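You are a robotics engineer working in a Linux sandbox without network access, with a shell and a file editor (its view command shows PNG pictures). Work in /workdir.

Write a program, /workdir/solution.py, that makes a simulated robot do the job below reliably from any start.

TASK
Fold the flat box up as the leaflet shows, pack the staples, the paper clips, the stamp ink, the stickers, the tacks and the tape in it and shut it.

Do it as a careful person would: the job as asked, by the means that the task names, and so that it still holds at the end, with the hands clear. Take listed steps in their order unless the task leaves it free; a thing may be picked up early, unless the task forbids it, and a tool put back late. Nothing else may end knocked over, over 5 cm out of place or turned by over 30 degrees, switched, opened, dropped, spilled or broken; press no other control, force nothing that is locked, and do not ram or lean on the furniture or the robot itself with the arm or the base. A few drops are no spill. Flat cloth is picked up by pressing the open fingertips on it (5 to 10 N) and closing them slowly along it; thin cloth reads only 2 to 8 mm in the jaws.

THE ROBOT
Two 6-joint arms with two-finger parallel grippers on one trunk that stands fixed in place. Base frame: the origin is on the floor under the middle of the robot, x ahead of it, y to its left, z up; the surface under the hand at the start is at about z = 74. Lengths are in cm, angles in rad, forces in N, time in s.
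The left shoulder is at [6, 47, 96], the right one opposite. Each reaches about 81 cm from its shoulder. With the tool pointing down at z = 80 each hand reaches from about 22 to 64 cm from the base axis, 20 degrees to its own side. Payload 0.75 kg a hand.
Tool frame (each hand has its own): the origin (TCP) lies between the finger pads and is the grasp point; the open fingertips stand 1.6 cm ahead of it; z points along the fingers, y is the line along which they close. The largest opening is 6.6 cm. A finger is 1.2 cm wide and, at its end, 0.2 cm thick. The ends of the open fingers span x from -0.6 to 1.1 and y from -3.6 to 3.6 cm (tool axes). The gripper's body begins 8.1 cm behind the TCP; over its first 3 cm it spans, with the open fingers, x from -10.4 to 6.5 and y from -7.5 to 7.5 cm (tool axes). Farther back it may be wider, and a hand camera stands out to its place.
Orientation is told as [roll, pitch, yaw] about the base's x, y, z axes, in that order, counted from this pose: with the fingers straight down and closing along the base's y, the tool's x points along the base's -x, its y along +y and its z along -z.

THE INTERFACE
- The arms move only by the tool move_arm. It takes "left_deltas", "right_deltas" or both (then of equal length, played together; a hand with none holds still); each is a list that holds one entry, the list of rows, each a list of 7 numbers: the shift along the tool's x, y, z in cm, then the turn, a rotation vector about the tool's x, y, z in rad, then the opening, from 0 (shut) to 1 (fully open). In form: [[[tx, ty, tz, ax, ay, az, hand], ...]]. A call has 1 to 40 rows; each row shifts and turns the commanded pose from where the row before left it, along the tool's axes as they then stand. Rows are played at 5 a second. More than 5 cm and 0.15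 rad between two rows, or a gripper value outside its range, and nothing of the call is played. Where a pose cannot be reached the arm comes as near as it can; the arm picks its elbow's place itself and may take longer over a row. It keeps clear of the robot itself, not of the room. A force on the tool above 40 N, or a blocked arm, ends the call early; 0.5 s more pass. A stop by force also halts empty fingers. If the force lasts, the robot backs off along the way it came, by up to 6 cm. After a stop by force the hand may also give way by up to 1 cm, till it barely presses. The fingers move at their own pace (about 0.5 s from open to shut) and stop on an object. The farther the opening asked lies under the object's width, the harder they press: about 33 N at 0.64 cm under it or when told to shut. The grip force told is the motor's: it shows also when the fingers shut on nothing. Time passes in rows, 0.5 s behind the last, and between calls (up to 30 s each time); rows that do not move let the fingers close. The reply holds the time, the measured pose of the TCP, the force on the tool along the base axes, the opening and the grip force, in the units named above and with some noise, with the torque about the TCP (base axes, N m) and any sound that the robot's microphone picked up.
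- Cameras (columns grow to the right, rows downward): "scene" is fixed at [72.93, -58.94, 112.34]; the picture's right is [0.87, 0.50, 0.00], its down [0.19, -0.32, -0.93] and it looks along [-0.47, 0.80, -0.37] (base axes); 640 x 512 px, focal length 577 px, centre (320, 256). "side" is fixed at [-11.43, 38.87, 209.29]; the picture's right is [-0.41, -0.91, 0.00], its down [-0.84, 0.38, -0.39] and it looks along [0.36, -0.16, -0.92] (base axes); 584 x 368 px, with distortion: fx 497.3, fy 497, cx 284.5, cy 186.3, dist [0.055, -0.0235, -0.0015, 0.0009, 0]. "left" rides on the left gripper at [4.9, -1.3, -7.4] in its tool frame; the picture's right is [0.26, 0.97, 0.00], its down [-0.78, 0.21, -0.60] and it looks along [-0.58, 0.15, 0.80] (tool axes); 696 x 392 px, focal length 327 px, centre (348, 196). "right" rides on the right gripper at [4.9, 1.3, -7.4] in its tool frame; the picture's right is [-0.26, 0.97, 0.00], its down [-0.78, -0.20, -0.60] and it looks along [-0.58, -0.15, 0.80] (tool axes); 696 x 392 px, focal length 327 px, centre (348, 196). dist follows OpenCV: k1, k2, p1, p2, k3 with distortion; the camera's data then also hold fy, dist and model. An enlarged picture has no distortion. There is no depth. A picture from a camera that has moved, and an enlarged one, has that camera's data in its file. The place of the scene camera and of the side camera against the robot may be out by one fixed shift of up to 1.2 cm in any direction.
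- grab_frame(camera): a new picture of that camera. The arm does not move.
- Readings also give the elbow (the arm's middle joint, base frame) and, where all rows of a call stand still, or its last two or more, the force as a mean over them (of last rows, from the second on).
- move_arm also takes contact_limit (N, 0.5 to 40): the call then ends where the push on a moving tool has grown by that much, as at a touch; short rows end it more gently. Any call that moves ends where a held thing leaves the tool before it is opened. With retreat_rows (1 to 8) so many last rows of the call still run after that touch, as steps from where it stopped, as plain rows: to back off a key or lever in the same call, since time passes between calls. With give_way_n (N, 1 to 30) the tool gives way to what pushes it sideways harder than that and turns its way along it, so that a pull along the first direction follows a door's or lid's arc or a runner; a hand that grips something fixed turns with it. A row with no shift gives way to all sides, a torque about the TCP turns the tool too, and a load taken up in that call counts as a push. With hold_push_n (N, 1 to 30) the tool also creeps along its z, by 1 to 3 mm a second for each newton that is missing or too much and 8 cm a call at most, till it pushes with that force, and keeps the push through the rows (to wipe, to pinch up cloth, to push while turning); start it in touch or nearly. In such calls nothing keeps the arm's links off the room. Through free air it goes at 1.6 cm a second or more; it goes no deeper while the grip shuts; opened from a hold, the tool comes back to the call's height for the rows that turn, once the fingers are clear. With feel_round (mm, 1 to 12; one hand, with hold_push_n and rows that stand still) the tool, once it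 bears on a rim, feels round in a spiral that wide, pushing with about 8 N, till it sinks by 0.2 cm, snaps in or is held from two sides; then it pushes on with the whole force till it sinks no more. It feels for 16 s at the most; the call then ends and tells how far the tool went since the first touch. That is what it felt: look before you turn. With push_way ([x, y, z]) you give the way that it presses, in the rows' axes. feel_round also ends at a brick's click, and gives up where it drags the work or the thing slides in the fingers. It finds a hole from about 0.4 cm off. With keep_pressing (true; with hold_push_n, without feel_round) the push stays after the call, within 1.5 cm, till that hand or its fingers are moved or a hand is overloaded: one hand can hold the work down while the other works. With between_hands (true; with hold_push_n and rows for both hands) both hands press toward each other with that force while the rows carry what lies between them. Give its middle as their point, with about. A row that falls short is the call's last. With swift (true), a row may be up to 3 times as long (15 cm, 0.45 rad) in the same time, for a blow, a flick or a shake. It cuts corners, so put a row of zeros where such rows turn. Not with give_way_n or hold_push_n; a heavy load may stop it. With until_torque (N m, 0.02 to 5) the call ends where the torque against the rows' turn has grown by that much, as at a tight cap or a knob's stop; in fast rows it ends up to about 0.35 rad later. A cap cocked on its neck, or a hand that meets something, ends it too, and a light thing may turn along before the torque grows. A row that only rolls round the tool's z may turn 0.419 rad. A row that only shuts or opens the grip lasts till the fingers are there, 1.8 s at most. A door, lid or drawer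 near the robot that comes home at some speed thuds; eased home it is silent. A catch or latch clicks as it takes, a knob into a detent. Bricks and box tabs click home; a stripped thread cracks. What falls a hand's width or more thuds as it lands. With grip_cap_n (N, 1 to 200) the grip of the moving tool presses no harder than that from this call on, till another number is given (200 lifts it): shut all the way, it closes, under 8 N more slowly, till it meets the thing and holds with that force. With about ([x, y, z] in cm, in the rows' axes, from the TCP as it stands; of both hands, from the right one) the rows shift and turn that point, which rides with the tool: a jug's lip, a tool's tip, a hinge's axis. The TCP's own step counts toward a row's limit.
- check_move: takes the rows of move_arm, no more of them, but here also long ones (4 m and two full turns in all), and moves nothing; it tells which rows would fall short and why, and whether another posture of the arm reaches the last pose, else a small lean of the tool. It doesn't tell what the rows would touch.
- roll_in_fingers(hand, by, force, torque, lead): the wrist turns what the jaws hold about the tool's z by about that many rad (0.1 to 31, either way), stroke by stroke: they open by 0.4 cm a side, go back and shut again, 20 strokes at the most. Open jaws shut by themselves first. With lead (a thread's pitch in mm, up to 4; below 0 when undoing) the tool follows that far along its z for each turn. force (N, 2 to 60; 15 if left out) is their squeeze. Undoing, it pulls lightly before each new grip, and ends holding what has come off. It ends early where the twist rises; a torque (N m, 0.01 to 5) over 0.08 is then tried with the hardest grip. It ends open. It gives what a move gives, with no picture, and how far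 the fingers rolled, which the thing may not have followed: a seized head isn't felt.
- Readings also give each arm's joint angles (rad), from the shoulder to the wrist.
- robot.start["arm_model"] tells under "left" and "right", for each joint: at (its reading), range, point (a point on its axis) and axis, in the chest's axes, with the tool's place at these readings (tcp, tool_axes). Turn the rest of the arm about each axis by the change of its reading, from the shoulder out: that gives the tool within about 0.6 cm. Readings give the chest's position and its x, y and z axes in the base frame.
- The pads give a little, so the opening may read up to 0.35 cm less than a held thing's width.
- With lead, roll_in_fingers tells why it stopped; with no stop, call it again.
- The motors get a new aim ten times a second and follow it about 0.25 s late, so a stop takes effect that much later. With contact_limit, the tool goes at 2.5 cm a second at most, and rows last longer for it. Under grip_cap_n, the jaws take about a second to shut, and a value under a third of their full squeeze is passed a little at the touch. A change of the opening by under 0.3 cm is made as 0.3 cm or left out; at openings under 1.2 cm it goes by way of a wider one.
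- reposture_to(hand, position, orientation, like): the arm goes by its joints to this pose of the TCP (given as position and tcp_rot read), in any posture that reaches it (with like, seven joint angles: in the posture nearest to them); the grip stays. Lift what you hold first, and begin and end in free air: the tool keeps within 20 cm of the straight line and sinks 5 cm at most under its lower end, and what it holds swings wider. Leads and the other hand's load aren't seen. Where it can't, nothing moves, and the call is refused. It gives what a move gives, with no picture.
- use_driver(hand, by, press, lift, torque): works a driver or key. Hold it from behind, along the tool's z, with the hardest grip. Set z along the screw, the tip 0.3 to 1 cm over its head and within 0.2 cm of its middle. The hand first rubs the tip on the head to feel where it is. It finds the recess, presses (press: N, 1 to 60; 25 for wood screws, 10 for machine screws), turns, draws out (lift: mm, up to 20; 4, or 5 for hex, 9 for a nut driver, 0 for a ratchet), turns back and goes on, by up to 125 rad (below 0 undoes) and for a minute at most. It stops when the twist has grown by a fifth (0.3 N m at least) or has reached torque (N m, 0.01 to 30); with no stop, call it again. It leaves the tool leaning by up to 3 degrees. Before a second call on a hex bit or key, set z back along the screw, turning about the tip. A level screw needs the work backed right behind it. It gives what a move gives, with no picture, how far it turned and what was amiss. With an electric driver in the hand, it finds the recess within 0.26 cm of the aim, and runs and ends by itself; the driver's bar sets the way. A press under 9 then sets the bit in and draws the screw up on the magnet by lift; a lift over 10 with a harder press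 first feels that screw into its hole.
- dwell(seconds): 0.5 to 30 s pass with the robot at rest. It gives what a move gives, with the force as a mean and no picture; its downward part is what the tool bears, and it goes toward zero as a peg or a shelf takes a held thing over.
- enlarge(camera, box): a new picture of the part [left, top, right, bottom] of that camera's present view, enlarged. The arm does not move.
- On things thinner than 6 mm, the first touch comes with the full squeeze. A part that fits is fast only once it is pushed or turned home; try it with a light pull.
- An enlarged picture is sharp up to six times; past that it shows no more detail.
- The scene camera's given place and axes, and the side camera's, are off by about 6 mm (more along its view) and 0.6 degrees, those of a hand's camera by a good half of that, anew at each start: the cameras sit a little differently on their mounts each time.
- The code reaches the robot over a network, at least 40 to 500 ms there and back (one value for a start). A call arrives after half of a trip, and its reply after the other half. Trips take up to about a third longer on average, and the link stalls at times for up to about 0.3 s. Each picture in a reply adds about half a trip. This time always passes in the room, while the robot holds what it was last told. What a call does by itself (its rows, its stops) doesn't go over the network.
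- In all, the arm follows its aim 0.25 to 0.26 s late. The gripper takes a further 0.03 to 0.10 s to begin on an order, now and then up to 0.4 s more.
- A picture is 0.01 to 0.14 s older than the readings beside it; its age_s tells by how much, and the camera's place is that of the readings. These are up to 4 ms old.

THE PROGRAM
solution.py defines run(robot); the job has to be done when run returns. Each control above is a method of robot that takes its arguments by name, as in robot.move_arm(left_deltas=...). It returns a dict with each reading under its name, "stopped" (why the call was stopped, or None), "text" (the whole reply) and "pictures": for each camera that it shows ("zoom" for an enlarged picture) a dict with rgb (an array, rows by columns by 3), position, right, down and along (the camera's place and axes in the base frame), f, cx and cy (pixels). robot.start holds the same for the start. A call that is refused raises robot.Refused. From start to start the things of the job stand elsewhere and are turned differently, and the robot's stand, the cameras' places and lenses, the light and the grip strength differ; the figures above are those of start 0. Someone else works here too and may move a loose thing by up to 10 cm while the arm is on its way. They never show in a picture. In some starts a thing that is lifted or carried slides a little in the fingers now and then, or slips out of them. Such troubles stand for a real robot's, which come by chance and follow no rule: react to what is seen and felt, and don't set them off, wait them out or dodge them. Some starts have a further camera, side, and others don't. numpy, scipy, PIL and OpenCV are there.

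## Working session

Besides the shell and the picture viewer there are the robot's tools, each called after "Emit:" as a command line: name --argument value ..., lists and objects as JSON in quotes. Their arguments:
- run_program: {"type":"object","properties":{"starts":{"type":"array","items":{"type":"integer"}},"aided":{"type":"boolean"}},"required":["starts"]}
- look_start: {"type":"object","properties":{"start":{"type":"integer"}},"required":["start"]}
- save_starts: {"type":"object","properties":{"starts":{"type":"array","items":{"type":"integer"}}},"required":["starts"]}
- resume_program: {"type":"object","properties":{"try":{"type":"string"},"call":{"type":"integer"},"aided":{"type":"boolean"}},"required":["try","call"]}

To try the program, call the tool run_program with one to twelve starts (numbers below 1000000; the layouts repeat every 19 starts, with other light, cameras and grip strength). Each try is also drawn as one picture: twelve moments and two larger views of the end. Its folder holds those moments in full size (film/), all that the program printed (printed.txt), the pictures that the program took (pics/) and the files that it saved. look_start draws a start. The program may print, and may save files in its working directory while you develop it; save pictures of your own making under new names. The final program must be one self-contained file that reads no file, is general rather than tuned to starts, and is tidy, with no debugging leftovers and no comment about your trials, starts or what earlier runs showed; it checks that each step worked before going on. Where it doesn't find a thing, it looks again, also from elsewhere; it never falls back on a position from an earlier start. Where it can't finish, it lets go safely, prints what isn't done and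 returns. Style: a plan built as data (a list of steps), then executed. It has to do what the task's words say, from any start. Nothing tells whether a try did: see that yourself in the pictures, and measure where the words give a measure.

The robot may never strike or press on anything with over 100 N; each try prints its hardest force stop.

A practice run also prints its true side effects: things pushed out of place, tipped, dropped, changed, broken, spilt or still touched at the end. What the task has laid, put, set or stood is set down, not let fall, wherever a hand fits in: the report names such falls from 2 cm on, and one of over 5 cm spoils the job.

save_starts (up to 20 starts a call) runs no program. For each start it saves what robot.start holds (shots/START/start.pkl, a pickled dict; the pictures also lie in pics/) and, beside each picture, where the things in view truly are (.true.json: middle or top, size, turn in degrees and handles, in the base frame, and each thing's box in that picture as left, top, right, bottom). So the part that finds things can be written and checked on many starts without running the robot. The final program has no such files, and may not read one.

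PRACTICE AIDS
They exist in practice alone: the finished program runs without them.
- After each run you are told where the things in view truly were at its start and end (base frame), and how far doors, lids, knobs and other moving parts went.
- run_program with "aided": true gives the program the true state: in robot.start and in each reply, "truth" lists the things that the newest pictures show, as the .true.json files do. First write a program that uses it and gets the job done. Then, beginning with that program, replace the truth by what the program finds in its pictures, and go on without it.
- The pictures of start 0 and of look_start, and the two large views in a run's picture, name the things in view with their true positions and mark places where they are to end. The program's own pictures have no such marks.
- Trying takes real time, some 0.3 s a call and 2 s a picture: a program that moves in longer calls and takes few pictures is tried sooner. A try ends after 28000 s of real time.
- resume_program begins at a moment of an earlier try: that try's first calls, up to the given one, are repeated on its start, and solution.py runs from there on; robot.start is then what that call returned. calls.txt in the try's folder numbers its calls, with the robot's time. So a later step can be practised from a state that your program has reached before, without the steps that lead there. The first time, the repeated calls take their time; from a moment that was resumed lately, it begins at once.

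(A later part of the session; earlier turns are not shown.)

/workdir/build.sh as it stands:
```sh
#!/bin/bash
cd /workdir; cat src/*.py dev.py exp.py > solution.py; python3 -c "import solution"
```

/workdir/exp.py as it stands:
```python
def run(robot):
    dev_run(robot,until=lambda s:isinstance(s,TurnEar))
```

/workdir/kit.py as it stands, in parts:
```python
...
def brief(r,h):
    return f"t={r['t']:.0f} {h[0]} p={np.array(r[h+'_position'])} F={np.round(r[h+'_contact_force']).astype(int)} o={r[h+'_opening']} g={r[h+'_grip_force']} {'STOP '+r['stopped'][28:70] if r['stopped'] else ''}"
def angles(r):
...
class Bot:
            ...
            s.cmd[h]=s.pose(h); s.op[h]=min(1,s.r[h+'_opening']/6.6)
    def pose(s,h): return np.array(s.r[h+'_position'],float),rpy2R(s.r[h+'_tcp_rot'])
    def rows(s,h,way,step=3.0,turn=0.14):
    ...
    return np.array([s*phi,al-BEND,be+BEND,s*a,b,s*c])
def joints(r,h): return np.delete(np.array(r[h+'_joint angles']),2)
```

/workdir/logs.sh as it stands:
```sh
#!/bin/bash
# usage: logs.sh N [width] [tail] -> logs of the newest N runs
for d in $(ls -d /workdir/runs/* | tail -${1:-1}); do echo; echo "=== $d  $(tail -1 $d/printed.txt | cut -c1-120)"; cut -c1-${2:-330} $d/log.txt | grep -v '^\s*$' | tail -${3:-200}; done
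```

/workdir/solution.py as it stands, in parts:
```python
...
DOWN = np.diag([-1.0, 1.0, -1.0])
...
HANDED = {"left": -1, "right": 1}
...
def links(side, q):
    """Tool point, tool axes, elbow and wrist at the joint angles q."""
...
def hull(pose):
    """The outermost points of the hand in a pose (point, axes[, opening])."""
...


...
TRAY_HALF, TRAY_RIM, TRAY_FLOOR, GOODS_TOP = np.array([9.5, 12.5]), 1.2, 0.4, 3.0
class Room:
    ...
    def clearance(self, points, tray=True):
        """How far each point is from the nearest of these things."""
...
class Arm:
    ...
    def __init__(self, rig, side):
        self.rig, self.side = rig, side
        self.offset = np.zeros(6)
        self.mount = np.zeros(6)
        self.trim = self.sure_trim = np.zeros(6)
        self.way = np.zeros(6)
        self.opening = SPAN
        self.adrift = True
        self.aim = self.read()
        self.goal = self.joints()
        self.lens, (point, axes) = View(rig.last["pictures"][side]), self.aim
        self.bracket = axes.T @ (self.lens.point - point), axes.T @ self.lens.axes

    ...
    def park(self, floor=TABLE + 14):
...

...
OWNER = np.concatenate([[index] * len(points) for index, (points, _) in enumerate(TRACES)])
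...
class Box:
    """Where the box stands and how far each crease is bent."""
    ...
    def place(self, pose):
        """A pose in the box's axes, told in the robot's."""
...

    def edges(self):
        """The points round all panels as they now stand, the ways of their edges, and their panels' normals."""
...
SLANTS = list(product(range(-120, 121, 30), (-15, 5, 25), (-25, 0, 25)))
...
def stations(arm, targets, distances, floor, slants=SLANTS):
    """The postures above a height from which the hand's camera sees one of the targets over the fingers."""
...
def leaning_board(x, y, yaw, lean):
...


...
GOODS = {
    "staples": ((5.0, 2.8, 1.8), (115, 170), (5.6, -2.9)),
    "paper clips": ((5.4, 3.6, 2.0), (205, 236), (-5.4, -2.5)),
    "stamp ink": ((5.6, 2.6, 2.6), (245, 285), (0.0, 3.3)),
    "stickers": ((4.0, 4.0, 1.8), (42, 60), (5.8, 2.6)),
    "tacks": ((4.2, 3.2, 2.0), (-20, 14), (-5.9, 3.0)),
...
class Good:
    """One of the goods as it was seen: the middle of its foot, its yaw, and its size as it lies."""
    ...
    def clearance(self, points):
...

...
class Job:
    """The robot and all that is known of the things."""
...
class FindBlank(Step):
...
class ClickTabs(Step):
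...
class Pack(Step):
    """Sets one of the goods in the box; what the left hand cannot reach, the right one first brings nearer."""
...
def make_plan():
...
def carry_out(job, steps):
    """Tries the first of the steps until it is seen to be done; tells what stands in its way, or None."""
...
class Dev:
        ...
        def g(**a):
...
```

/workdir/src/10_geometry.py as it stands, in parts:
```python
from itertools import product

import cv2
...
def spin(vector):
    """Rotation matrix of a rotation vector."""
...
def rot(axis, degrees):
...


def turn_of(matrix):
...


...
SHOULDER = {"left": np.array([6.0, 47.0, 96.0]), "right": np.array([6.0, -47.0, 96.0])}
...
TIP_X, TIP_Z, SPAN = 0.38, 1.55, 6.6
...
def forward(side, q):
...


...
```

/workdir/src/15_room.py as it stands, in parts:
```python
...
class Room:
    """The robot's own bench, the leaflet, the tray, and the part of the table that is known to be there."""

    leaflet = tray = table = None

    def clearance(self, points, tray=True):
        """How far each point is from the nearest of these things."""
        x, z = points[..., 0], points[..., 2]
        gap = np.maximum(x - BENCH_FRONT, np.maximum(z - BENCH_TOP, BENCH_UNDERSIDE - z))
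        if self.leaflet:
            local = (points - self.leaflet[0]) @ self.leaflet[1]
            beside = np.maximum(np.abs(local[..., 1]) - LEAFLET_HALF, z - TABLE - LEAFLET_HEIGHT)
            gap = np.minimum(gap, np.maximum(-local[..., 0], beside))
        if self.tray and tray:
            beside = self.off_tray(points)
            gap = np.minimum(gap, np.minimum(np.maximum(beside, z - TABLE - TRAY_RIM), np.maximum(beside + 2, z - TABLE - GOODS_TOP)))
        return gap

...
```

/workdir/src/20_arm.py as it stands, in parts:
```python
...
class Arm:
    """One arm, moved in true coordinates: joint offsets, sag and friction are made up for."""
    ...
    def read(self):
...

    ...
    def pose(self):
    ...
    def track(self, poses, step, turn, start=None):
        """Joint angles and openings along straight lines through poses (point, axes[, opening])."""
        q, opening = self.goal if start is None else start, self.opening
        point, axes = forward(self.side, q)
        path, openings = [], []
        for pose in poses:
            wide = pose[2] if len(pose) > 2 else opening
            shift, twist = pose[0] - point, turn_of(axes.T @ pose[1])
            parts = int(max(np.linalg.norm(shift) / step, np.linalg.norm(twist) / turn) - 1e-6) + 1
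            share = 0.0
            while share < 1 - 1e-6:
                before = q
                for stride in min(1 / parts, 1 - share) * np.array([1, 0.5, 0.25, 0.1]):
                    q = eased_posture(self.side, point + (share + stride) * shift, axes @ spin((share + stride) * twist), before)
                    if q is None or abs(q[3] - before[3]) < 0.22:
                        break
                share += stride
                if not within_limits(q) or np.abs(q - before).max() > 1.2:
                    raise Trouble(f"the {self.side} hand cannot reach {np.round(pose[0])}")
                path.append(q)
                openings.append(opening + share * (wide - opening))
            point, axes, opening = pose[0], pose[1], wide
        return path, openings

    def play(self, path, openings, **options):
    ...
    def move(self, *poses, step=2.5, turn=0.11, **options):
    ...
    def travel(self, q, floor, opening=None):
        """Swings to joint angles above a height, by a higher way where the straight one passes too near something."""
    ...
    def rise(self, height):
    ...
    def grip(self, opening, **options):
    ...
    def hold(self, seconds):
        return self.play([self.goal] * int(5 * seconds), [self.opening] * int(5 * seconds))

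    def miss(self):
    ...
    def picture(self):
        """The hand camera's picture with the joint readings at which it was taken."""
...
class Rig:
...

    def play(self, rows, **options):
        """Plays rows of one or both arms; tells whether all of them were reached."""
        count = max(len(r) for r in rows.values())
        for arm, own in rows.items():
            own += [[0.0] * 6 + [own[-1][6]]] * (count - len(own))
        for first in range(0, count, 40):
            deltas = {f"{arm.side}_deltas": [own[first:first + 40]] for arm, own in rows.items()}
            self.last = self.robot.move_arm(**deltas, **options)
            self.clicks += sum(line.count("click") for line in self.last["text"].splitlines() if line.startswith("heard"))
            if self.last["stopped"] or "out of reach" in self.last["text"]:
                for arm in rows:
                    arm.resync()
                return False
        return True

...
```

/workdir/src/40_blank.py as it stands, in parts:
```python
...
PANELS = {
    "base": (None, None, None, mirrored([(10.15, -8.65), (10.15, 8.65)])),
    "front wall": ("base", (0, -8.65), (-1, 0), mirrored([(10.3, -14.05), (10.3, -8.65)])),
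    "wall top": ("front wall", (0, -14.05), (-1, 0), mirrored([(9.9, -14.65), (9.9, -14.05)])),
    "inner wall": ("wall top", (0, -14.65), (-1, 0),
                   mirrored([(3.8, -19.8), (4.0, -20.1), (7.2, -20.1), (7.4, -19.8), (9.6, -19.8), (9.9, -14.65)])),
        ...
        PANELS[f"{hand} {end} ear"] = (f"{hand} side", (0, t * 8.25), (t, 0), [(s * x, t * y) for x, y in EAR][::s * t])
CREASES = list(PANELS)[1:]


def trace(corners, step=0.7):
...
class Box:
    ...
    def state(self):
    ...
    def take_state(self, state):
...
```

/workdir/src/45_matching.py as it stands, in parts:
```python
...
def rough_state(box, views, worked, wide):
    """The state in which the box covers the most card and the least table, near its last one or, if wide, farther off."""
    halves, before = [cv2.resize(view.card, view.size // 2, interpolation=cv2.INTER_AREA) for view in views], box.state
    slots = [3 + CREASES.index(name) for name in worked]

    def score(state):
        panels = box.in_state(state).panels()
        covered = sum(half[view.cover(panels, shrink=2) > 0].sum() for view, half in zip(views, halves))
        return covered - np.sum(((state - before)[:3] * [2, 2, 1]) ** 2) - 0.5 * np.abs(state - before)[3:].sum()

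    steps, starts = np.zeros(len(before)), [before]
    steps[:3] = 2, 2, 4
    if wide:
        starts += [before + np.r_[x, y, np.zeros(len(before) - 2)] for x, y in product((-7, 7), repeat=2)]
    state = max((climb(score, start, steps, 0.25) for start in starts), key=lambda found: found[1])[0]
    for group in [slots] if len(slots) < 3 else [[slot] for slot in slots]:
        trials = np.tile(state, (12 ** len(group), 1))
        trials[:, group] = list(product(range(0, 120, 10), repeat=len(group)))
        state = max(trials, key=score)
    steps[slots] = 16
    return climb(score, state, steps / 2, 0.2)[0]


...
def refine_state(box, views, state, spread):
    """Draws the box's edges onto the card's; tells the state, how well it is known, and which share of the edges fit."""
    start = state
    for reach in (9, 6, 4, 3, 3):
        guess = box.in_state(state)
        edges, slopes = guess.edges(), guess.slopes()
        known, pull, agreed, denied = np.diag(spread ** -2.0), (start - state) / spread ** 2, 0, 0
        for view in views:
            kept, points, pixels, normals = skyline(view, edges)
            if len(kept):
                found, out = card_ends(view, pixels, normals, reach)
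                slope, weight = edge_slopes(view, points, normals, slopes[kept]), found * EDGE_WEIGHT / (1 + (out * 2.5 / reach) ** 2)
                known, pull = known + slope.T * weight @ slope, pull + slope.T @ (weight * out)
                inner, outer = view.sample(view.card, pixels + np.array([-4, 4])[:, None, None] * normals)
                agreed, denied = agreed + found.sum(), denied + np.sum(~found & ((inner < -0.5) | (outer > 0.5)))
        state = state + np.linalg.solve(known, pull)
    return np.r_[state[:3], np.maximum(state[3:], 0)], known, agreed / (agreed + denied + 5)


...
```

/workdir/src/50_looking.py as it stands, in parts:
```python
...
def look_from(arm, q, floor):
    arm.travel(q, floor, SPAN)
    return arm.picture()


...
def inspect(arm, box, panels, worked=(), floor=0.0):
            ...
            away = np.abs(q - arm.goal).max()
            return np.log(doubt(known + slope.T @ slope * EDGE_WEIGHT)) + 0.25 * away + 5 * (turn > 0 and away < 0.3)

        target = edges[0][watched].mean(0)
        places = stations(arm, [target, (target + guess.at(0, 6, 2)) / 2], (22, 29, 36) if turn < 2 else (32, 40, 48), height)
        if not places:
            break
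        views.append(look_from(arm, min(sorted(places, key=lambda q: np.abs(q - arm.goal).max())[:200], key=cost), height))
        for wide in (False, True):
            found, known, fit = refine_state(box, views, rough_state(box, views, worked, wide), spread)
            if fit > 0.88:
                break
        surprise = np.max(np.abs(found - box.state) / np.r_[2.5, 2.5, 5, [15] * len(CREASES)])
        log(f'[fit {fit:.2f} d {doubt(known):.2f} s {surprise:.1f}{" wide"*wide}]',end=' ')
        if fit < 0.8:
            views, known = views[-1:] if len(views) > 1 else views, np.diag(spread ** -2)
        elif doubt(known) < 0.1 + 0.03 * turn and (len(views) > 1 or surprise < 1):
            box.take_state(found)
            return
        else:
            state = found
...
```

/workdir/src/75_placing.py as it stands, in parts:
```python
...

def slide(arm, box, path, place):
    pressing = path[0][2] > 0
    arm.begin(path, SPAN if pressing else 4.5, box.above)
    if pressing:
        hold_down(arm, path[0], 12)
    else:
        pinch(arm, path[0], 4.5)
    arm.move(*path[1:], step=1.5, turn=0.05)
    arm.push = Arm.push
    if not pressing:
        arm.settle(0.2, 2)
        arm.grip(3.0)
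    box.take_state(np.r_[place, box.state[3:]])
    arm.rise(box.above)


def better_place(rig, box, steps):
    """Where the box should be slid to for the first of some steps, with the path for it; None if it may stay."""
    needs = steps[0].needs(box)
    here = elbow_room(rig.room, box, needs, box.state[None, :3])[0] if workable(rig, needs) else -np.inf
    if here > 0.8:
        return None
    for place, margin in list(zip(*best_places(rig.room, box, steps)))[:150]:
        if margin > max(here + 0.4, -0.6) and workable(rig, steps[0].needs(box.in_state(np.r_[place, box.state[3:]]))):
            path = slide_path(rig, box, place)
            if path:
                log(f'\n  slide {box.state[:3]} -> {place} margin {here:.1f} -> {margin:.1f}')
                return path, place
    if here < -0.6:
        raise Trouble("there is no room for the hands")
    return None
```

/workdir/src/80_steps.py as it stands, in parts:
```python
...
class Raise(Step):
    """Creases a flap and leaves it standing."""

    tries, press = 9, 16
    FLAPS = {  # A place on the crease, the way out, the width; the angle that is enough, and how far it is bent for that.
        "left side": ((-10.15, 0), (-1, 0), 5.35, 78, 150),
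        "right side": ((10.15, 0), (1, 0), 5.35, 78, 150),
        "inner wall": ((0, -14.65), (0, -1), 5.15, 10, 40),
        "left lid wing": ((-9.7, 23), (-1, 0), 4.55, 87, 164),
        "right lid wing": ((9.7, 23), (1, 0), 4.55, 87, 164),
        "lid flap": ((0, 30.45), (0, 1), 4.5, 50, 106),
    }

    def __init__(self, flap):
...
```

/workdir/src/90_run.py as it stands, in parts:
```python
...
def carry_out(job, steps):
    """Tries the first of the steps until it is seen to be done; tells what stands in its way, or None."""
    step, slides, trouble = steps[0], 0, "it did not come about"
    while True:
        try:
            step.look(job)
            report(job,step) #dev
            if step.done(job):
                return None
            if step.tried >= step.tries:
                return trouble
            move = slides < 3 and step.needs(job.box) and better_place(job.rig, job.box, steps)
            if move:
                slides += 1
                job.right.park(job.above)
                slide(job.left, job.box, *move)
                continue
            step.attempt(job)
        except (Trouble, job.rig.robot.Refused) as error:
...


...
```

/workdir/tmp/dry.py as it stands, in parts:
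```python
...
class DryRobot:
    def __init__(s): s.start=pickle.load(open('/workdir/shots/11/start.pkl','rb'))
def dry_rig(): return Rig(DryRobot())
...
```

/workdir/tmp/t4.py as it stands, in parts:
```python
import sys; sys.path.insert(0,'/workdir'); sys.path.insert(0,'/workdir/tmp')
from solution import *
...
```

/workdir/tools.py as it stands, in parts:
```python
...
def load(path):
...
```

View /workdir/start0/pics/000_side.png

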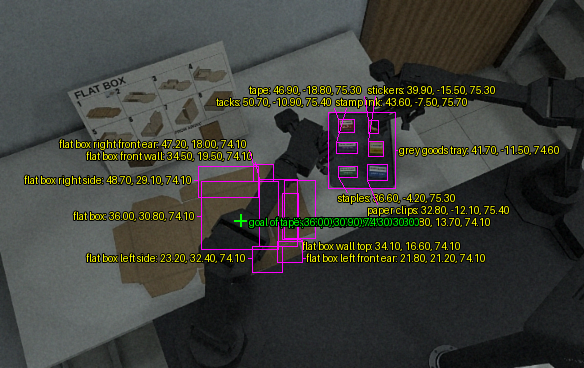

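```bash
cd /workdir; cat > ed.py <<'E'
import sys,re
def sub(f,a,b,n=1):
    p='/workdir/'+(f if '.' in f else __import__('glob').glob(f'/workdir/src/{f}*')[0].replace('/workdir/','')); s=open(p).read()
    assert s.count(a)>=1,(f,a,'missing'); assert n==0 or s.count(a)==n,(f,a,s.count(a))
    open(p,'w').write(s.replace(a,b))
def between(f,a,b,new):
    p='/workdir/'+(f if '.' in f else __import__('glob').glob(f'/workdir/src/{f}*')[0].replace('/workdir/','')); s=open(p).read()
    assert s.count(a)==1,(f,a,s.count(a)); i=s.index(a); j=s.index(b,i+len(a)) if b else len(s)
    open(p,'w').write(s[:i]+new+s[j:])
E
python3 - <<'E'
from ed import *
sub('15','''        if self.leaflet:
''','''        for shoulder in SHOULDER.values():
            gap = np.minimum(gap, np.maximum(np.hypot(x - shoulder[0], points[..., 1] - shoulder[1]) - 10, z - shoulder[2] - 14))
        if self.leaflet:
''')
sub('15',"own bench, the leaflet","own bench and shoulders, the leaflet")
sub('20','''        return self.play([self.goal] * int(5 * seconds), [self.opening] * int(5 * seconds))
''','''        self.rig.note(self.rig.robot.dwell(seconds=seconds))
''')
sub('20','''            self.last = self.robot.move_arm(**deltas, **options)
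            self.clicks += sum(line.count("click") for line in self.last["text"].splitlines() if line.startswith("heard"))
''','''            self.note(self.robot.move_arm(**deltas, **options))
''')
sub('20','''    def play(self, rows, **options):
''','''    def note(self, reply):
        self.last = reply
        self.clicks += sum(line.count("click") for line in reply["text"].splitlines() if line.startswith("heard"))

    def play(self, rows, **options):
''')
sub('50','''    arm.travel(q, floor, SPAN)
    return arm.picture()
''','''    """A picture from a posture, or from as near to it as the arm gets."""
    with suppress(Trouble):
        arm.travel(q, floor, SPAN)
    return arm.picture()
''')
sub('10',"from itertools import product\n","from contextlib import suppress\nfrom itertools import product\n")
sub('80','''5.35, 78, 150)''','''5.35, 76, 143)''',2)
sub('40','''CREASES = list(PANELS)[1:]
''','''CREASES = list(PANELS)[1:]
LEAST_BEND = np.array([-60 if name.endswith("ear") else 0 for name in CREASES])
''')
sub('45',"list(product(range(0, 120, 10), repeat=len(group)))","list(product(*[range(LEAST_BEND[slot - 3], 120, 10) for slot in group]))")
sub('45',"        trials = np.tile(state, (12 ** len(group), 1))\n        trials[:, group] = list(product(*[range(LEAST_BEND[slot - 3], 120, 10) for slot in group]))\n",
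"        angles = list(product(*[range(LEAST_BEND[slot - 3], 120, 10) for slot in group]))\n        trials = np.tile(state, (len(angles), 1))\n        trials[:, group] = angles\n")
sub('45',"np.maximum(state[3:], 0)","np.maximum(state[3:], LEAST_BEND)")
sub('45','''    for group in [slots] if len(slots) < 3 else [[slot] for slot in slots]:
''','''    every = [[slot] for slot in range(3, len(before))] if wide else []
    for group in [slots, *every]:
''')
sub('45',"    steps[slots] = 16\n","    steps[slice(3, None) if wide else slots] = 16\n")
sub('50','''        for wide in (False, True):
            found, known, fit = refine_state(box, views, rough_state(box, views, worked, wide), spread)
            if fit > 0.88:
                break
''','''        found, known, fit = refine_state(box, views, rough_state(box, views, worked, False), spread)
        wide=fit<0.88 #dev
        if fit < 0.88:
            other = refine_state(box, views, rough_state(box, views, worked, True), spread)
            found, known, fit = other if other[2] > fit + 0.03 else (found, known, fit)
''')
between('75',"    arm.move(*path[1:], step=1.5, turn=0.05)","    arm.rise(box.above)",'''    start = arm.pose()
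    arm.move(*path[1:], step=1.5, turn=0.05)
    for _ in range(2):
        (point, axes), (aim, aimed) = arm.pose(), forward(arm.side, arm.goal)
        with suppress(Trouble):
            arm.move((aim + (path[-1][0] - point) * [1, 1, 0], spin(Z * turn_of(path[-1][1] @ axes.T)) @ aimed))
    point, axes = arm.pose()
    turn = np.degrees(turn_of(axes @ start[1].T)[2])
    box.take_state(np.r_[(point + rot(Z, turn) @ (box.origin - start[0]))[:2], box.yaw + turn, box.state[3:]])
    arm.push = Arm.push
    arm.move((point + Z * pressing, axes))
    if not pressing:
        arm.grip(3.0)
''')
sub('75',"def slide(arm, box, path, place):","def slide(arm, box, path):")
sub('75',"                return path, place\n","                return path\n")
sub('75','"""Where the box should be slid to for the first of some steps, with the path for it; None if it may stay."""','"""The path that slides the box to where the first of some steps needs it; None if it may stay."""')
sub('90',"slide(job.left, job.box, *move)","slide(job.left, job.box, move)")
E
./build.sh
```

```text
(no output)
```

Emit:
run_program --starts '[11,14,13]' --aided true

```text
start 11: the program ran to its end; ended at 86 s after 46 calls; force stops 0; side effects: none; picture: runs/090_start11/film.png
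truly, at the start (base frame, cm): flat box middle [42.7, 23.6, 74.1], turned -3.0 degrees; staples middle [33.3, -20.1, 75.3], turned -22.0 degrees; flat box inside top [42.7, 23.8, 74.3], turned -3.0 degrees; paper clips middle [41.3, -23.9, 75.4], turned -29.0 degrees; stamp ink middle [36.6, -13.1, 75.7], turned -23.0 degrees; stickers middle [44.6, -16.8, 75.3], turned -27.0 degrees; tacks middle [39.9, -6.0, 75.4], turned -20.0 degrees; tape middle [47.9, -9.7, 75.3], turned -28.0 degrees; grey goods tray middle [40.6, -14.9, 74.6], turned -25.0 degrees; flat box left front ear middle [29.3, 13.0, 74.1], turned to -0.0 degrees (shut 90.0, open 0.0); flat box inner wall middle [41.8, 6.4, 74.1], turned to -0.0 degrees (shut 90.0, open 0.0); flat box wall top middle [41.9, 9.3, 74.1], turned to -0.0 degrees (shut 90.0, open 0.0); flat box front wall middle [42.1, 12.3, 74.1], turned to -0.0 degrees (shut 90.0, open 0.0); flat box left side middle [29.9, 24.3, 74.1], turned to 0.0 degrees (shut 90.0, open 0.0); flat box right front ear middle [54.9, 11.7, 74.1], turned to -0.0 degrees (shut 90.0, open 0.0); flat box left back ear middle [30.5, 35.5, 74.1], turned to 0.0 degrees (shut 90.0, open 0.0)
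truly, at the end (base frame, cm): flat box middle [42.7, 23.6, 74.1], turned -3.0 degrees; staples middle [33.3, -20.1, 75.3], turned -22.0 degrees; flat box inside top [42.7, 23.8, 74.3], turned -3.0 degrees; paper clips middle [41.3, -23.9, 75.4], turned -29.0 degrees; stamp ink middle [36.6, -13.1, 75.7], turned -23.0 degrees; stickers middle [44.6, -16.8, 75.3], turned -27.0 degrees; tacks middle [39.9, -6.0, 75.4], turned -20.0 degrees; tape middle [47.9, -9.7, 75.3], turned -28.0 degrees; flat box back wall middle [43.3, 34.9, 74.1], turned to -0.0 degrees (shut 90.0, open 0.0); flat box right side middle [55.5, 22.9, 74.1], turned to 0.0 degrees (shut 90.0, open 0.0); flat box right back ear middle [56.1, 34.1, 74.1], turned to 0.0 degrees (shut 90.0, open 0.0); flat box front wall middle [42.1, 12.3, 74.1], turned to -0.0 degrees (shut 90.0, open 0.0); flat box left side middle [29.9, 24.3, 74.1], turned to 0.0 degrees (shut 90.0, open 0.0); flat box right front ear middle [54.9, 11.7, 74.1], turned to -0.0 degrees (shut 90.0, open 0.0); flat box lid middle [43.9, 45.7, 74.1], turned to 0.0 degrees (shut 90.0, open 0.0); flat box left back ear middle [30.5, 35.5, 74.1], turned to 0.0 degrees (shut 90.0, open 0.0)
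truly, parts that move: flat box left front ear turns from 90 (shut) to 0 (open) degrees: -0 at the start, -0 to -0 on the way, -0 at the end; flat box inner wall turns from 90 (shut) to 0 (open) degrees: -0 at the start, -0 to -0 on the way, -0 at the end; flat box wall top turns from 90 (shut) to 0 (open) degrees: -0 at the start, -0 to -0 on the way, -0 at the end; flat box front wall turns from 90 (shut) to 0 (open) degrees: -0 at the start, -0 to -0 on the way, -0 at the end; flat box left side turns from 90 (shut) to 0 (open) degrees: 0 at the start, 0 to 0 on the way, 0 at the end; flat box right front ear turns from 90 (shut) to 0 (open) degrees: -0 at the start, -0 to -0 on the way, -0 at the end; flat box left back ear turns from 90 (shut) to 0 (open) degrees: 0 at the start, 0 to 0 on the way, 0 at the end; flat box back wall turns from 90 (shut) to 0 (open) degrees: -0 at the start, -0 to -0 on the way, -0 at the end

start 14: the program ran to its end; ended at 87 s after 46 calls; force stops 0; side effects: none; picture: runs/090_start14/film.png
truly, at the start (base frame, cm): flat box middle [28.2, 28.9, 74.1], turned -18.0 degrees; staples middle [40.4, -17.6, 75.3], turned 46.0 degrees; flat box inside top [28.3, 29.1, 74.3], turned -18.0 degrees; paper clips middle [46.8, -11.6, 75.4], turned 39.0 degrees; stamp ink middle [35.1, -11.8, 75.7], turned 45.0 degrees; stickers middle [41.5, -5.9, 75.3], turned 41.0 degrees; tacks middle [29.8, -6.1, 75.4], turned 48.0 degrees; tape middle [36.2, -0.1, 75.3], turned 40.0 degrees; flat box right side middle [40.4, 25.0, 74.1], turned to 0.0 degrees (shut 90.0, open 0.0); flat box right front ear middle [36.9, 14.3, 74.1], turned to -0.0 degrees (shut 90.0, open 0.0); flat box front wall middle [24.7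, 18.1, 74.1], turned to -0.0 degrees (shut 90.0, open 0.0); flat box wall top middle [23.8, 15.3, 74.1], turned to -0.0 degrees (shut 90.0, open 0.0); flat box inner wall middle [22.9, 12.5, 74.1], turned to -0.0 degrees (shut 90.0, open 0.0); flat box right back ear middle [43.9, 35.7, 74.1], turned to 0.0 degrees (shut 90.0, open 0.0); flat box leaflet middle [58.7, 34.9, 87.3], turned -95.0 degrees; flat box back wall middle [31.7, 39.7, 74.1], turned to -0.0 degrees (shut 90.0, open 0.0)
truly, at the end (base frame, cm): flat box middle [28.2, 28.9, 74.1], turned -18.0 degrees; staples middle [40.4, -17.6, 75.3], turned 46.0 degrees; flat box inside top [28.3, 29.1, 74.3], turned -18.0 degrees; paper clips middle [46.8, -11.6, 75.4], turned 39.0 degrees; stamp ink middle [35.1, -11.8, 75.7], turned 45.0 degrees; stickers middle [41.5, -5.9, 75.3], turned 41.0 degrees; tacks middle [29.8, -6.1, 75.4], turned 48.0 degrees; tape middle [36.2, -0.1, 75.3], turned 40.0 degrees; flat box front wall middle [24.7, 18.1, 74.1], turned to -0.0 degrees (shut 90.0, open 0.0); flat box right side middle [40.4, 25.0, 74.1], turned to 0.0 degrees (shut 90.0, open 0.0); flat box wall top middle [23.8, 15.3, 74.1], turned to -0.0 degrees (shut 90.0, open 0.0); flat box right front ear middle [36.9, 14.3, 74.1], turned to -0.0 degrees (shut 90.0, open 0.0); flat box inner wall middle [22.9, 12.5, 74.1], turned to -0.0 degrees (shut 90.0, open 0.0); flat box back wall middle [31.7, 39.7, 74.1], turned to -0.0 degrees (shut 90.0, open 0.0); flat box left side middle [16.0, 32.9, 74.1], turned to 0.0 degrees (shut 90.0, open 0.0); flat box right back ear middle [43.9, 35.7, 74.1], turned to 0.0 degrees (shut 90.0, open 0.0)
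truly, parts that move: flat box right side turns from 90 (shut) to 0 (open) degrees: 0 at the start, 0 to 0 on the way, 0 at the end; flat box right front ear turns from 90 (shut) to 0 (open) degrees: -0 at the start, -0 to -0 on the way, -0 at the end; flat box front wall turns from 90 (shut) to 0 (open) degrees: -0 at the start, -0 to -0 on the way, -0 at the end; flat box wall top turns from 90 (shut) to 0 (open) degrees: -0 at the start, -0 to -0 on the way, -0 at the end; flat box inner wall turns from 90 (shut) to 0 (open) degrees: -0 at the start, -0 to -0 on the way, -0 at the end; flat box right back ear turns from 90 (shut) to 0 (open) degrees: 0 at the start, 0 to 0 on the way, 0 at the end; flat box back wall turns from 90 (shut) to 0 (open) degrees: -0 at the start, -0 to -0 on the way, -0 at the end; flat box left side turns from 90 (shut) to 0 (open) degrees: 0 at the start, 0 to 0 on the way, 0 at the end

start 13: the program ran to its end; ended at 100 s after 46 calls; force stops 0; side effects: none; picture: runs/090_start13/film.png
truly, at the start (base frame, cm): flat box middle [52.1, 31.9, 74.1], turned 21.0 degrees; staples middle [60.8, -20.1, 75.3], turned 78.0 degrees; flat box inside top [52.1, 32.1, 74.3], turned 21.0 degrees; paper clips middle [63.2, -11.6, 75.4], turned 71.0 degrees; stamp ink middle [53.3, -18.0, 75.7], turned 77.0 degrees; stickers middle [55.6, -9.5, 75.3], turned 73.0 degrees; tacks middle [45.8, -16.0, 75.4], turned 80.0 degrees; tape middle [48.1, -7.5, 75.3], turned 72.0 degrees; flat box left side middle [40.1, 27.4, 74.1], turned to 0.0 degrees (shut 90.0, open 0.0); flat box left front ear middle [44.2, 16.9, 74.1], turned to -0.0 degrees (shut 90.0, open 0.0); flat box left back ear middle [36.1, 37.9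, 74.1], turned to 0.0 degrees (shut 90.0, open 0.0); flat box front wall middle [56.2, 21.4, 74.1], turned to -0.0 degrees (shut 90.0, open 0.0); flat box wall top middle [57.2, 18.6, 74.1], turned to -0.0 degrees (shut 90.0, open 0.0); flat box inner wall middle [58.3, 15.8, 74.1], turned to -0.0 degrees (shut 90.0, open 0.0); flat box back wall middle [48.1, 42.5, 74.1], turned to -0.0 degrees (shut 90.0, open 0.0); flat box left lid wing middle [33.1, 48.7, 74.1], turned to 0.0 degrees (shut 90.0, open 0.0)
truly, at the end (base frame, cm): flat box middle [52.1, 31.9, 74.1], turned 21.0 degrees; staples middle [60.8, -20.1, 75.3], turned 78.0 degrees; flat box inside top [52.1, 32.1, 74.3], turned 21.0 degrees; paper clips middle [63.2, -11.6, 75.4], turned 71.0 degrees; stamp ink middle [53.3, -18.0, 75.7], turned 77.0 degrees; stickers middle [55.6, -9.5, 75.3], turned 73.0 degrees; tacks middle [45.8, -16.0, 75.4], turned 80.0 degrees; tape middle [48.1, -7.5, 75.3], turned 72.0 degrees; flat box right back ear middle [60.1, 47.0, 74.1], turned to 0.0 degrees (shut 90.0, open 0.0); flat box back wall middle [48.1, 42.5, 74.1], turned to -0.0 degrees (shut 90.0, open 0.0); flat box right lid wing middle [55.1, 57.1, 74.1], turned to 0.0 degrees (shut 90.0, open 0.0); flat box lid middle [44.2, 52.6, 74.1], turned to 0.0 degrees (shut 90.0, open 0.0); flat box right side middle [64.1, 36.5, 74.1], turned to 0.0 degrees (shut 90.0, open 0.0); flat box left back ear middle [36.1, 37.9, 74.1], turned to 0.0 degrees (shut 90.0, open 0.0); flat box left lid wing middle [33.1, 48.7, 74.1], turned to 0.0 degrees (shut 90.0, open 0.0); flat box left side middle [40.1, 27.4, 74.1], turned to 0.0 degrees (shut 90.0, open 0.0)
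truly, parts that move: flat box left side turns from 90 (shut) to 0 (open) degrees: 0 at the start, 0 to 0 on the way, 0 at the end; flat box left front ear turns from 90 (shut) to 0 (open) degrees: -0 at the start, -0 to -0 on the way, -0 at the end; flat box left back ear turns from 90 (shut) to 0 (open) degrees: 0 at the start, 0 to 0 on the way, 0 at the end; flat box front wall turns from 90 (shut) to 0 (open) degrees: -0 at the start, -0 to -0 on the way, -0 at the end; flat box wall top turns from 90 (shut) to 0 (open) degrees: -0 at the start, -0 to -0 on the way, -0 at the end; flat box inner wall turns from 90 (shut) to 0 (open) degrees: -0 at the start, -0 to -0 on the way, -0 at the end; flat box back wall turns from 90 (shut) to 0 (open) degrees: -0 at the start, -0 to -0 on the way, -0 at the end; flat box left lid wing turns from 90 (shut) to 0 (open) degrees: 0 at the start, 0 to 0 on the way, 0 at the end
```

```bash
cd /workdir; ./logs.sh 3
```

```text
=== /workdir/runs/090_start11  
@0
#0 t=0 find the flat box /0 misfits [0.51 0.55 0.41 0.27 0.52 0.78 0.4  0.2  0.61 0.44 0.54 0.59] [125, 134, 194, 124, 110, 173, 163, 199, 192, 188, 139, 108]
#34 t=65 find the flat box /1 box=42.5,23.4,-3 gauge [-0.19 -0.24  0.17] -0.3 err=0.0,0.0,0.0 
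@34
#34 t=65 find the leaflet and the tray /0 box=42.5,23.4,-3 err=0.0,0.0,0.0 tray 0.72 40.0 -15.0 153
#44 t=82 find the leaflet and the tray /1 box=42.5,23.4,-3 err=0.0,0.0,0.0 leaflet [59.9 33.6] yaw -4.1 lean 30 true [60.3 33.4] -93.0 true [ 40.2 -15.1] -25.0 
@44Traceback (most recent call last):
  File "solution.py", line 2053, in dev_run
    trouble=carry_out(job,plan[index:])
  File "solution.py", line 1926, in carry_out
    step.look(job)
    ~~~~~~~~~^^^^^
  File "solution.py", line 1580, in look
    inspect(job.left, job.box, [self.flap], [self.flap])
    ~~~~~~~^^^^^^^^^^^^^^^^^^^^^^^^^^^^^^^^^^^^^^^^^^^^^
  File "solution.py", line 927, in inspect
    log(f'[fit {fit:.2f} d {doubt(known):.2f} s {surprise:.1f}{" wide"*wide}]',end=' ')
                                                               ~~~~~~~^~~~~
TypeError: can't multiply sequence by non-int of type 'numpy.bool'
t 85.5

=== /workdir/runs/090_start13  
@0
#0 t=0 find the flat box /0 misfits [0.76 0.61 0.72 0.69 1.08 0.96 0.21 0.42 0.94 0.86 0.27 0.42] [98, 134, 109, 145, 109, 200, 160, 151, 100, 99, 181, 204]
#34 t=78 find the flat box /1 box=51.3,32.6,22 gauge [-0.8   0.71 -0.48] 0.9 err=0.0,0.0,0.0 
@34
#34 t=78 find the leaflet and the tray /0 box=51.3,32.6,22 err=0.0,0.0,0.0 tray 0.56 54.0 -12.0 78
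#44 t=96 find the leaflet and the tray /1 box=51.3,32.6,22 err=0.0,0.0,0.0 leaflet [71.  33.4] yaw 1.5 lean 30 true [70.7 33.3] -89.0 true [ 54.4 -13. ] 75.0 
@44Traceback (most recent call last):
  File "solution.py", line 2053, in dev_run
    trouble=carry_out(job,plan[index:])
  File "solution.py", line 1926, in carry_out
    step.look(job)
    ~~~~~~~~~^^^^^
  File "solution.py", line 1580, in look
    inspect(job.left, job.box, [self.flap], [self.flap])
    ~~~~~~~^^^^^^^^^^^^^^^^^^^^^^^^^^^^^^^^^^^^^^^^^^^^^
  File "solution.py", line 927, in inspect
    log(f'[fit {fit:.2f} d {doubt(known):.2f} s {surprise:.1f}{" wide"*wide}]',end=' ')
                                                               ~~~~~~~^~~~~
TypeError: can't multiply sequence by non-int of type 'numpy.bool'
t 99.6

=== /workdir/runs/090_start14  
@0
#0 t=0 find the flat box /0 misfits [0.26 0.29 0.29 0.3  0.35 0.28 0.48 0.65 0.59 0.45 0.8  0.6 ] [88, 78, 77, 119, 103, 94, 147, 122, 107, 106, 99, 100]
#34 t=67 find the flat box /1 box=29.0,28.6,-19 gauge [ 0.85 -0.32  0.02] -1.0 err=0.0,0.0,0.0 
@34
#34 t=67 find the leaflet and the tray /0 box=29.0,28.6,-19 err=0.0,0.0,0.0 tray 0.65 38.0 -10.0 42
#44 t=82 find the leaflet and the tray /1 box=29.0,28.6,-19 err=0.0,0.0,0.0 leaflet [49.8 35. ] yaw -6.0 lean 30 true [50.  34.9] -95.0 true [38.5 -9.4] 43.0 
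@44Traceback (most recent call last):
  File "solution.py", line 2053, in dev_run
    trouble=carry_out(job,plan[index:])
  File "solution.py", line 1926, in carry_out
    step.look(job)
    ~~~~~~~~~^^^^^
  File "solution.py", line 1580, in look
    inspect(job.left, job.box, [self.flap], [self.flap])
    ~~~~~~~^^^^^^^^^^^^^^^^^^^^^^^^^^^^^^^^^^^^^^^^^^^^^
  File "solution.py", line 927, in inspect
    log(f'[fit {fit:.2f} d {doubt(known):.2f} s {surprise:.1f}{" wide"*wide}]',end=' ')
                                                               ~~~~~~~^~~~~
TypeError: can't multiply sequence by non-int of type 'numpy.bool'
t 86.5
```

```bash
cd /workdir; python3 - <<'E'
from ed import *
sub('50','wide=fit<0.88 #dev','wide=bool(fit<0.88) #dev')
E
./build.sh; ls shots | tr '\n' ' '; ls shots/11 shots/11/pics; cat > tmp/lay.py <<'E'
import json,glob,pickle
L={}
for s in range(19):
    T={}
    for f in glob.glob(f'/workdir/shots/{s}/pics/*.true.json')+glob.glob(f'/workdir/shots/{s+19}/pics/*.true.json'):
        d=json.load(open(f)); d=d if isinstance(d,list) else d.get('things',d)
        for t in d: T.setdefault(t['name'],t)
    L[s]=T
    if __name__=='__main__': print(s,[n for n in ('flat box','flat box leaflet','grey goods tray','staples','paper clips','stamp ink','stickers','tacks','tape') if n not in T], T.get('flat box leaflet',{}).get('centre'))
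E
python3 tmp/lay.py; python3 -c "
import sys; sys.path.insert(0,'tmp')
from lay import L; print(L[11]['staples'])"
```

```text
0 1 10 11 12 13 14 15 16 17 18 2 3 4 5 6 7 8 9 shots/11:
pics
start.pkl

shots/11/pics:
000_left.json
000_left.png
000_left.true.json
000_right.json
000_right.png
000_right.true.json
000_scene.json
000_scene.png
000_scene.true.json
000_side.json
000_side.png
000_side.true.json
0 ['flat box leaflet'] None
1 ['flat box leaflet'] None
2 ['flat box leaflet'] None
3 ['flat box leaflet'] None
4 ['flat box leaflet'] None
5 ['flat box leaflet'] None
6 ['flat box leaflet'] None
7 ['flat box leaflet', 'grey goods tray'] None
8 ['flat box leaflet'] None
9 ['flat box leaflet'] None
10 ['flat box leaflet'] None
11 ['flat box leaflet'] None
12 ['flat box leaflet'] None
13 ['flat box leaflet', 'grey goods tray'] None
14 ['grey goods tray'] [58.7, 34.9, 87.3]
15 ['flat box leaflet', 'grey goods tray'] None
16 [] [65.3, 31.0, 87.3]
17 [] [59.5, 31.0, 87.3]
18 ['flat box leaflet'] None
{'name': 'staples', 'centre': [33.3, -20.1, 75.3], 'size': [5.0, 2.8, 1.8], 'yaw': -22.0, 'tilt': 0, 'foot_top_z': [74.4, 76.2], 'box': [102, 201, 127, 229]}
```

```bash
cd /workdir; cat > tmp/sim.py <<'E'
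"""Kinematic dry run: no physics, perception replaced by belief."""
import sys; sys.path[:0]=['/workdir','/workdir/tmp']
import solution as S, pickle, time, traceback
from solution import *
from lay import L
OUT=[]
def quiet(*a,**k):
    s=' '.join(map(str,a)).strip()
    if s.startswith(('slide','!!','FAIL')): OUT.append(s)
S.log=quiet; S.tell=lambda *a:''; S.say=lambda *a:None; S.report=lambda *a:None
class Fake:
    class Refused(Exception): pass
    def __init__(s):
        s.start=pickle.load(open('/workdir/shots/11/start.pkl','rb')); s.last=dict(s.start); s.t=0; s.n=0; s.worst={}; s.width=0.3
        s.q={k:np.delete(np.array(s.start[k+'_joint angles']),2) for k in HANDED}; s.o={k:6.6 for k in HANDED}; s.aim={}
    def reply(s,dt):
        s.t+=dt+0.25; s.n+=1; r=dict(s.last,t=s.t,stopped=None,text='')
        for k,q in s.q.items():
            p,A=forward(k,q); r[k+'_position']=p; r[k+'_tcp_rot']=Rotation.from_matrix(A@DOWN).as_euler('xyz'); r[k+'_joint angles']=np.insert(q,2,0); r[k+'_opening']=s.o[k]; r[k+'_contact_force']=[0,0,25]
        s.last=r; return r
    def move_arm(s,grip_cap_n=200,**a):
        rows={k:a[k+'_deltas'][0] for k in HANDED if k+'_deltas' in a}; n=len(next(iter(rows.values()))); assert 0<n<=40
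        for k,R in rows.items():
            arm=s.job.rig.arms[k]
            for r in R: assert np.linalg.norm(r[:3])<=5 and np.linalg.norm(r[3:6])<=0.15 and 0<=r[6]<=1
            s.q[k]=arm.goal; o=R[-1][6]*6.6
            s.o[k]=o+0.9 if grip_cap_n<=10 else s.width if (grip_cap_n==20 and o==0) else max(o,0.3)
        return s.reply(n*0.2+0.5)
    def dwell(s,seconds): return s.reply(seconds)
    def reposture_to(s,**a): return s.reply(0.7)
    def grab_frame(s,camera): return dict(s.reply(0.1),pictures=s.start['pictures'])
_rows=Arm.rows
def rows(arm,path,openings):
    F=arm.rig.robot; other=arm.rig.arms['left' if arm.side=='right' else 'right']
    def body(side,q,o):
        p,A,e,w=links(side,q); return np.r_[hull((p,A,o)),[w,(w+p)/2]]
    ob=body(other.side,other.goal,other.opening)
    for q,o in zip(path,openings):
        b=body(arm.side,q,o); c=arm.rig.room.clearance(b,tray=not isinstance(F.step,Pack)).min(); h=np.linalg.norm(b[:,None]-ob,axis=2).min()-2.5
        for key,v in (('room',c),('hands',h)):
            if v<0: F.worst[F.step.name,key]=min(F.worst.get((F.step.name,key),0),round(float(v),1))
    return _rows(arm,path,openings)
Arm.rows=rows
def fake_inspect(arm,box,panels,worked=(),floor=0.0):
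    height=max(box.above,floor); t=box.edges()[0][np.isin(OWNER,[list(PANELS).index(n) for n in panels])].mean(0)
    P=stations(arm,[t],(29,),height,SLANTS[::2]); assert P,'no station'
    arm.travel(min(P,key=lambda q:np.abs(q-arm.goal).max()),height,SPAN)
S.inspect=fake_inspect
def fake_spot(self,job,view): job.rig.robot.width=job.goods[self.good].size[1]; return True
Pack.spot=fake_spot
_take=S.take
def take(arm,pose,width): arm.rig.robot.width=width; _take(arm,pose,width)
S.take=take
_put=S.put
def put(arm,pose,width,floor):
    _put(arm,pose,width,floor); job=arm.rig.robot.job; g=job.goods[arm.rig.robot.step.good]; OUT.append(f'{g.name[:5]}:{arm.side[0]}{np.round(g.place[:2]).astype(int)}')
S.put=put
_ct=ClickTabs.attempt
def ct(self,job): _ct(self,job); job.rig.clicks=2
ClickTabs.attempt=ct
LEAF={14:(49.1,34.9,-5),17:(49.85,31,-3),7:(48.55,15.8,-2),16:(55.65,31,0),11:(60.65,33.3,-3),9:(50.7,33,0),13:(71.5,32.6,1)}
def make(s):
    F=Fake(); job=Job(F); F.job=job; T=L[s]; b=T['flat box']; job.box=box=Box(*b['centre'][:2],74,b['yaw']); room=job.room
    e=box.edges()[0]; room.leaflet=leaning_board(*LEAF.get(s,(e[:,0].max()+1,box.origin[1]+5,0)),30)
    job.goods={n:Good(n,[*T[n]['centre'][:2],74.4],T[n]['yaw'],GOODS[n][0]) for n in GOODS}
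    room.tray=(np.mean([g.place for g in job.goods.values()],0)-Z*0.4,rot(Z,np.median([g.yaw for g in job.goods.values()])))
    corners=[room.tray[0]+room.tray[1][:,:2]@(TRAY_HALF*k) for k in product((1,-1),repeat=2)]+[room.leaflet[0]+k*20*room.leaflet[1][:,1]+12*X for k in (1,-1)]
    room.table=ConvexHull(np.r_[corners,e][:,:2]).equations
    F.step=FindBlank(); job.left.park(); job.right.park()
    return F,job
def sim(s,drift=True):
    F,job=make(s); plan=make_plan()[2:]; OUT.clear(); t0=time.process_time(); res='done'
    for i,step in enumerate(plan):
        F.step=step; n=len(OUT)
        try: trouble=carry_out(job,plan[i:])
        except Exception: res=traceback.format_exc()[-700:]; break
        if len(OUT)>n and not isinstance(step,Pack): OUT.insert(n,'\n   '+step.name+':')
        if trouble: res=f'FAILED {step.name}: {trouble}'; break
    return f"{s}: {res} t={F.t:.0f} cpu={time.process_time()-t0:.0f} "+' '.join(OUT).replace('slide ','').replace('margin ','m')+f"\n   worst {F.worst}"
if __name__=='__main__':
    np.set_printoptions(precision=0)
    from multiprocessing import Pool
    with Pool(2) as p:
        for r in p.imap(sim,[int(a) for a in sys.argv[1:]]): print(r[:1800],flush=True)
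E
export OMP_NUM_THREADS=1; time timeout 550 python3 tmp/sim.py 11 14
```

```text
11: Traceback (most recent call last):
  File "/workdir/tmp/sim.py", line 75, in sim
    try: trouble=carry_out(job,plan[i:])
                 ~~~~~~~~~^^^^^^^^^^^^^^
  File "/workdir/solution.py", line 1926, in carry_out
    step.look(job)
    ~~~~~~~~~^^^^^
  File "/workdir/solution.py", line 1803, in look
    inspect(job.left, job.box, ["lid", "left side"], ["back wall", "lid"])
    ~~~~~~~^^^^^^^^^^^^^^^^^^^^^^^^^^^^^^^^^^^^^^^^^^^^^^^^^^^^^^^^^^^^^^^
  File "/workdir/tmp/sim.py", line 46, in fake_inspect
    P=stations(arm,[t],(29,),height,SLANTS[::2]); assert P,'no station'
                                                         ^
AssertionError: no station
 t=879 cpu=11 
   turn in the right front ear: [43. 24. -3.] -> [38. 24. -4.] m-inf -> 1.8 stapl:r[30  0] stapl:l[43 19] paper:r[30  0] paper:l[32 20] stamp:r[30  0] stamp:l[38 25] stick:r[30  0] stick:l[44 24] tacks:l[32 25] tape:r[31  0] tape:l[38 20]
   worst {}
14: Traceback (most recent call last):
  File "/workdir/tmp/sim.py", line 75, in sim
    try: trouble=carry_out(job,plan[i:])
                 ~~~~~~~~~^^^^^^^^^^^^^^
  File "/workdir/solution.py", line 1926, in carry_out
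    step.look(job)
    ~~~~~~~~~^^^^^
  File "/workdir/solution.py", line 1803, in look
    inspect(job.left, job.box, ["lid", "left side"], ["back wall", "lid"])
    ~~~~~~~^^^^^^^^^^^^^^^^^^^^^^^^^^^^^^^^^^^^^^^^^^^^^^^^^^^^^^^^^^^^^^^
  File "/workdir/tmp/sim.py", line 46, in fake_inspect
    P=stations(arm,[t],(29,),height,SLANTS[::2]); assert P,'no station'
                                                         ^
AssertionError: no station
 t=912 cpu=12 
   raise the left side: [ 26.  30. -18.] -> [39. 49. -5.] m-5.3 -> 1.1 
   turn in the right back ear: [41. 49. -5.] -> [35. 49. -4.] m-0.9 -> 4.1 
   roll the front wall over the ears: [35. 49. -4.] -> [34. 28.  2.] m-inf -> 0.0 
   raise the left lid wing: [35. 28.  2.] -> [37. 41. -2.] m-3.2 -> 1.1 
   raise the right lid wing: [40. 41. -2.] -> [34. 33.  6.] m-1.7 -> 4.0 stapl:r[26  3] stapl:l[38 28] paper:r[26  3] paper:l[27 27] stamp:r[26  3] stamp:l[32 33] stick:l[37 33] tacks:l[26 32] tape:l[32 28] [32. 30.  6.] -> [35. 22. 10.] m-inf -> 1.6
   worst {}
real	0m12.930s
user	0m23.095s
sys	0m0.893s
```

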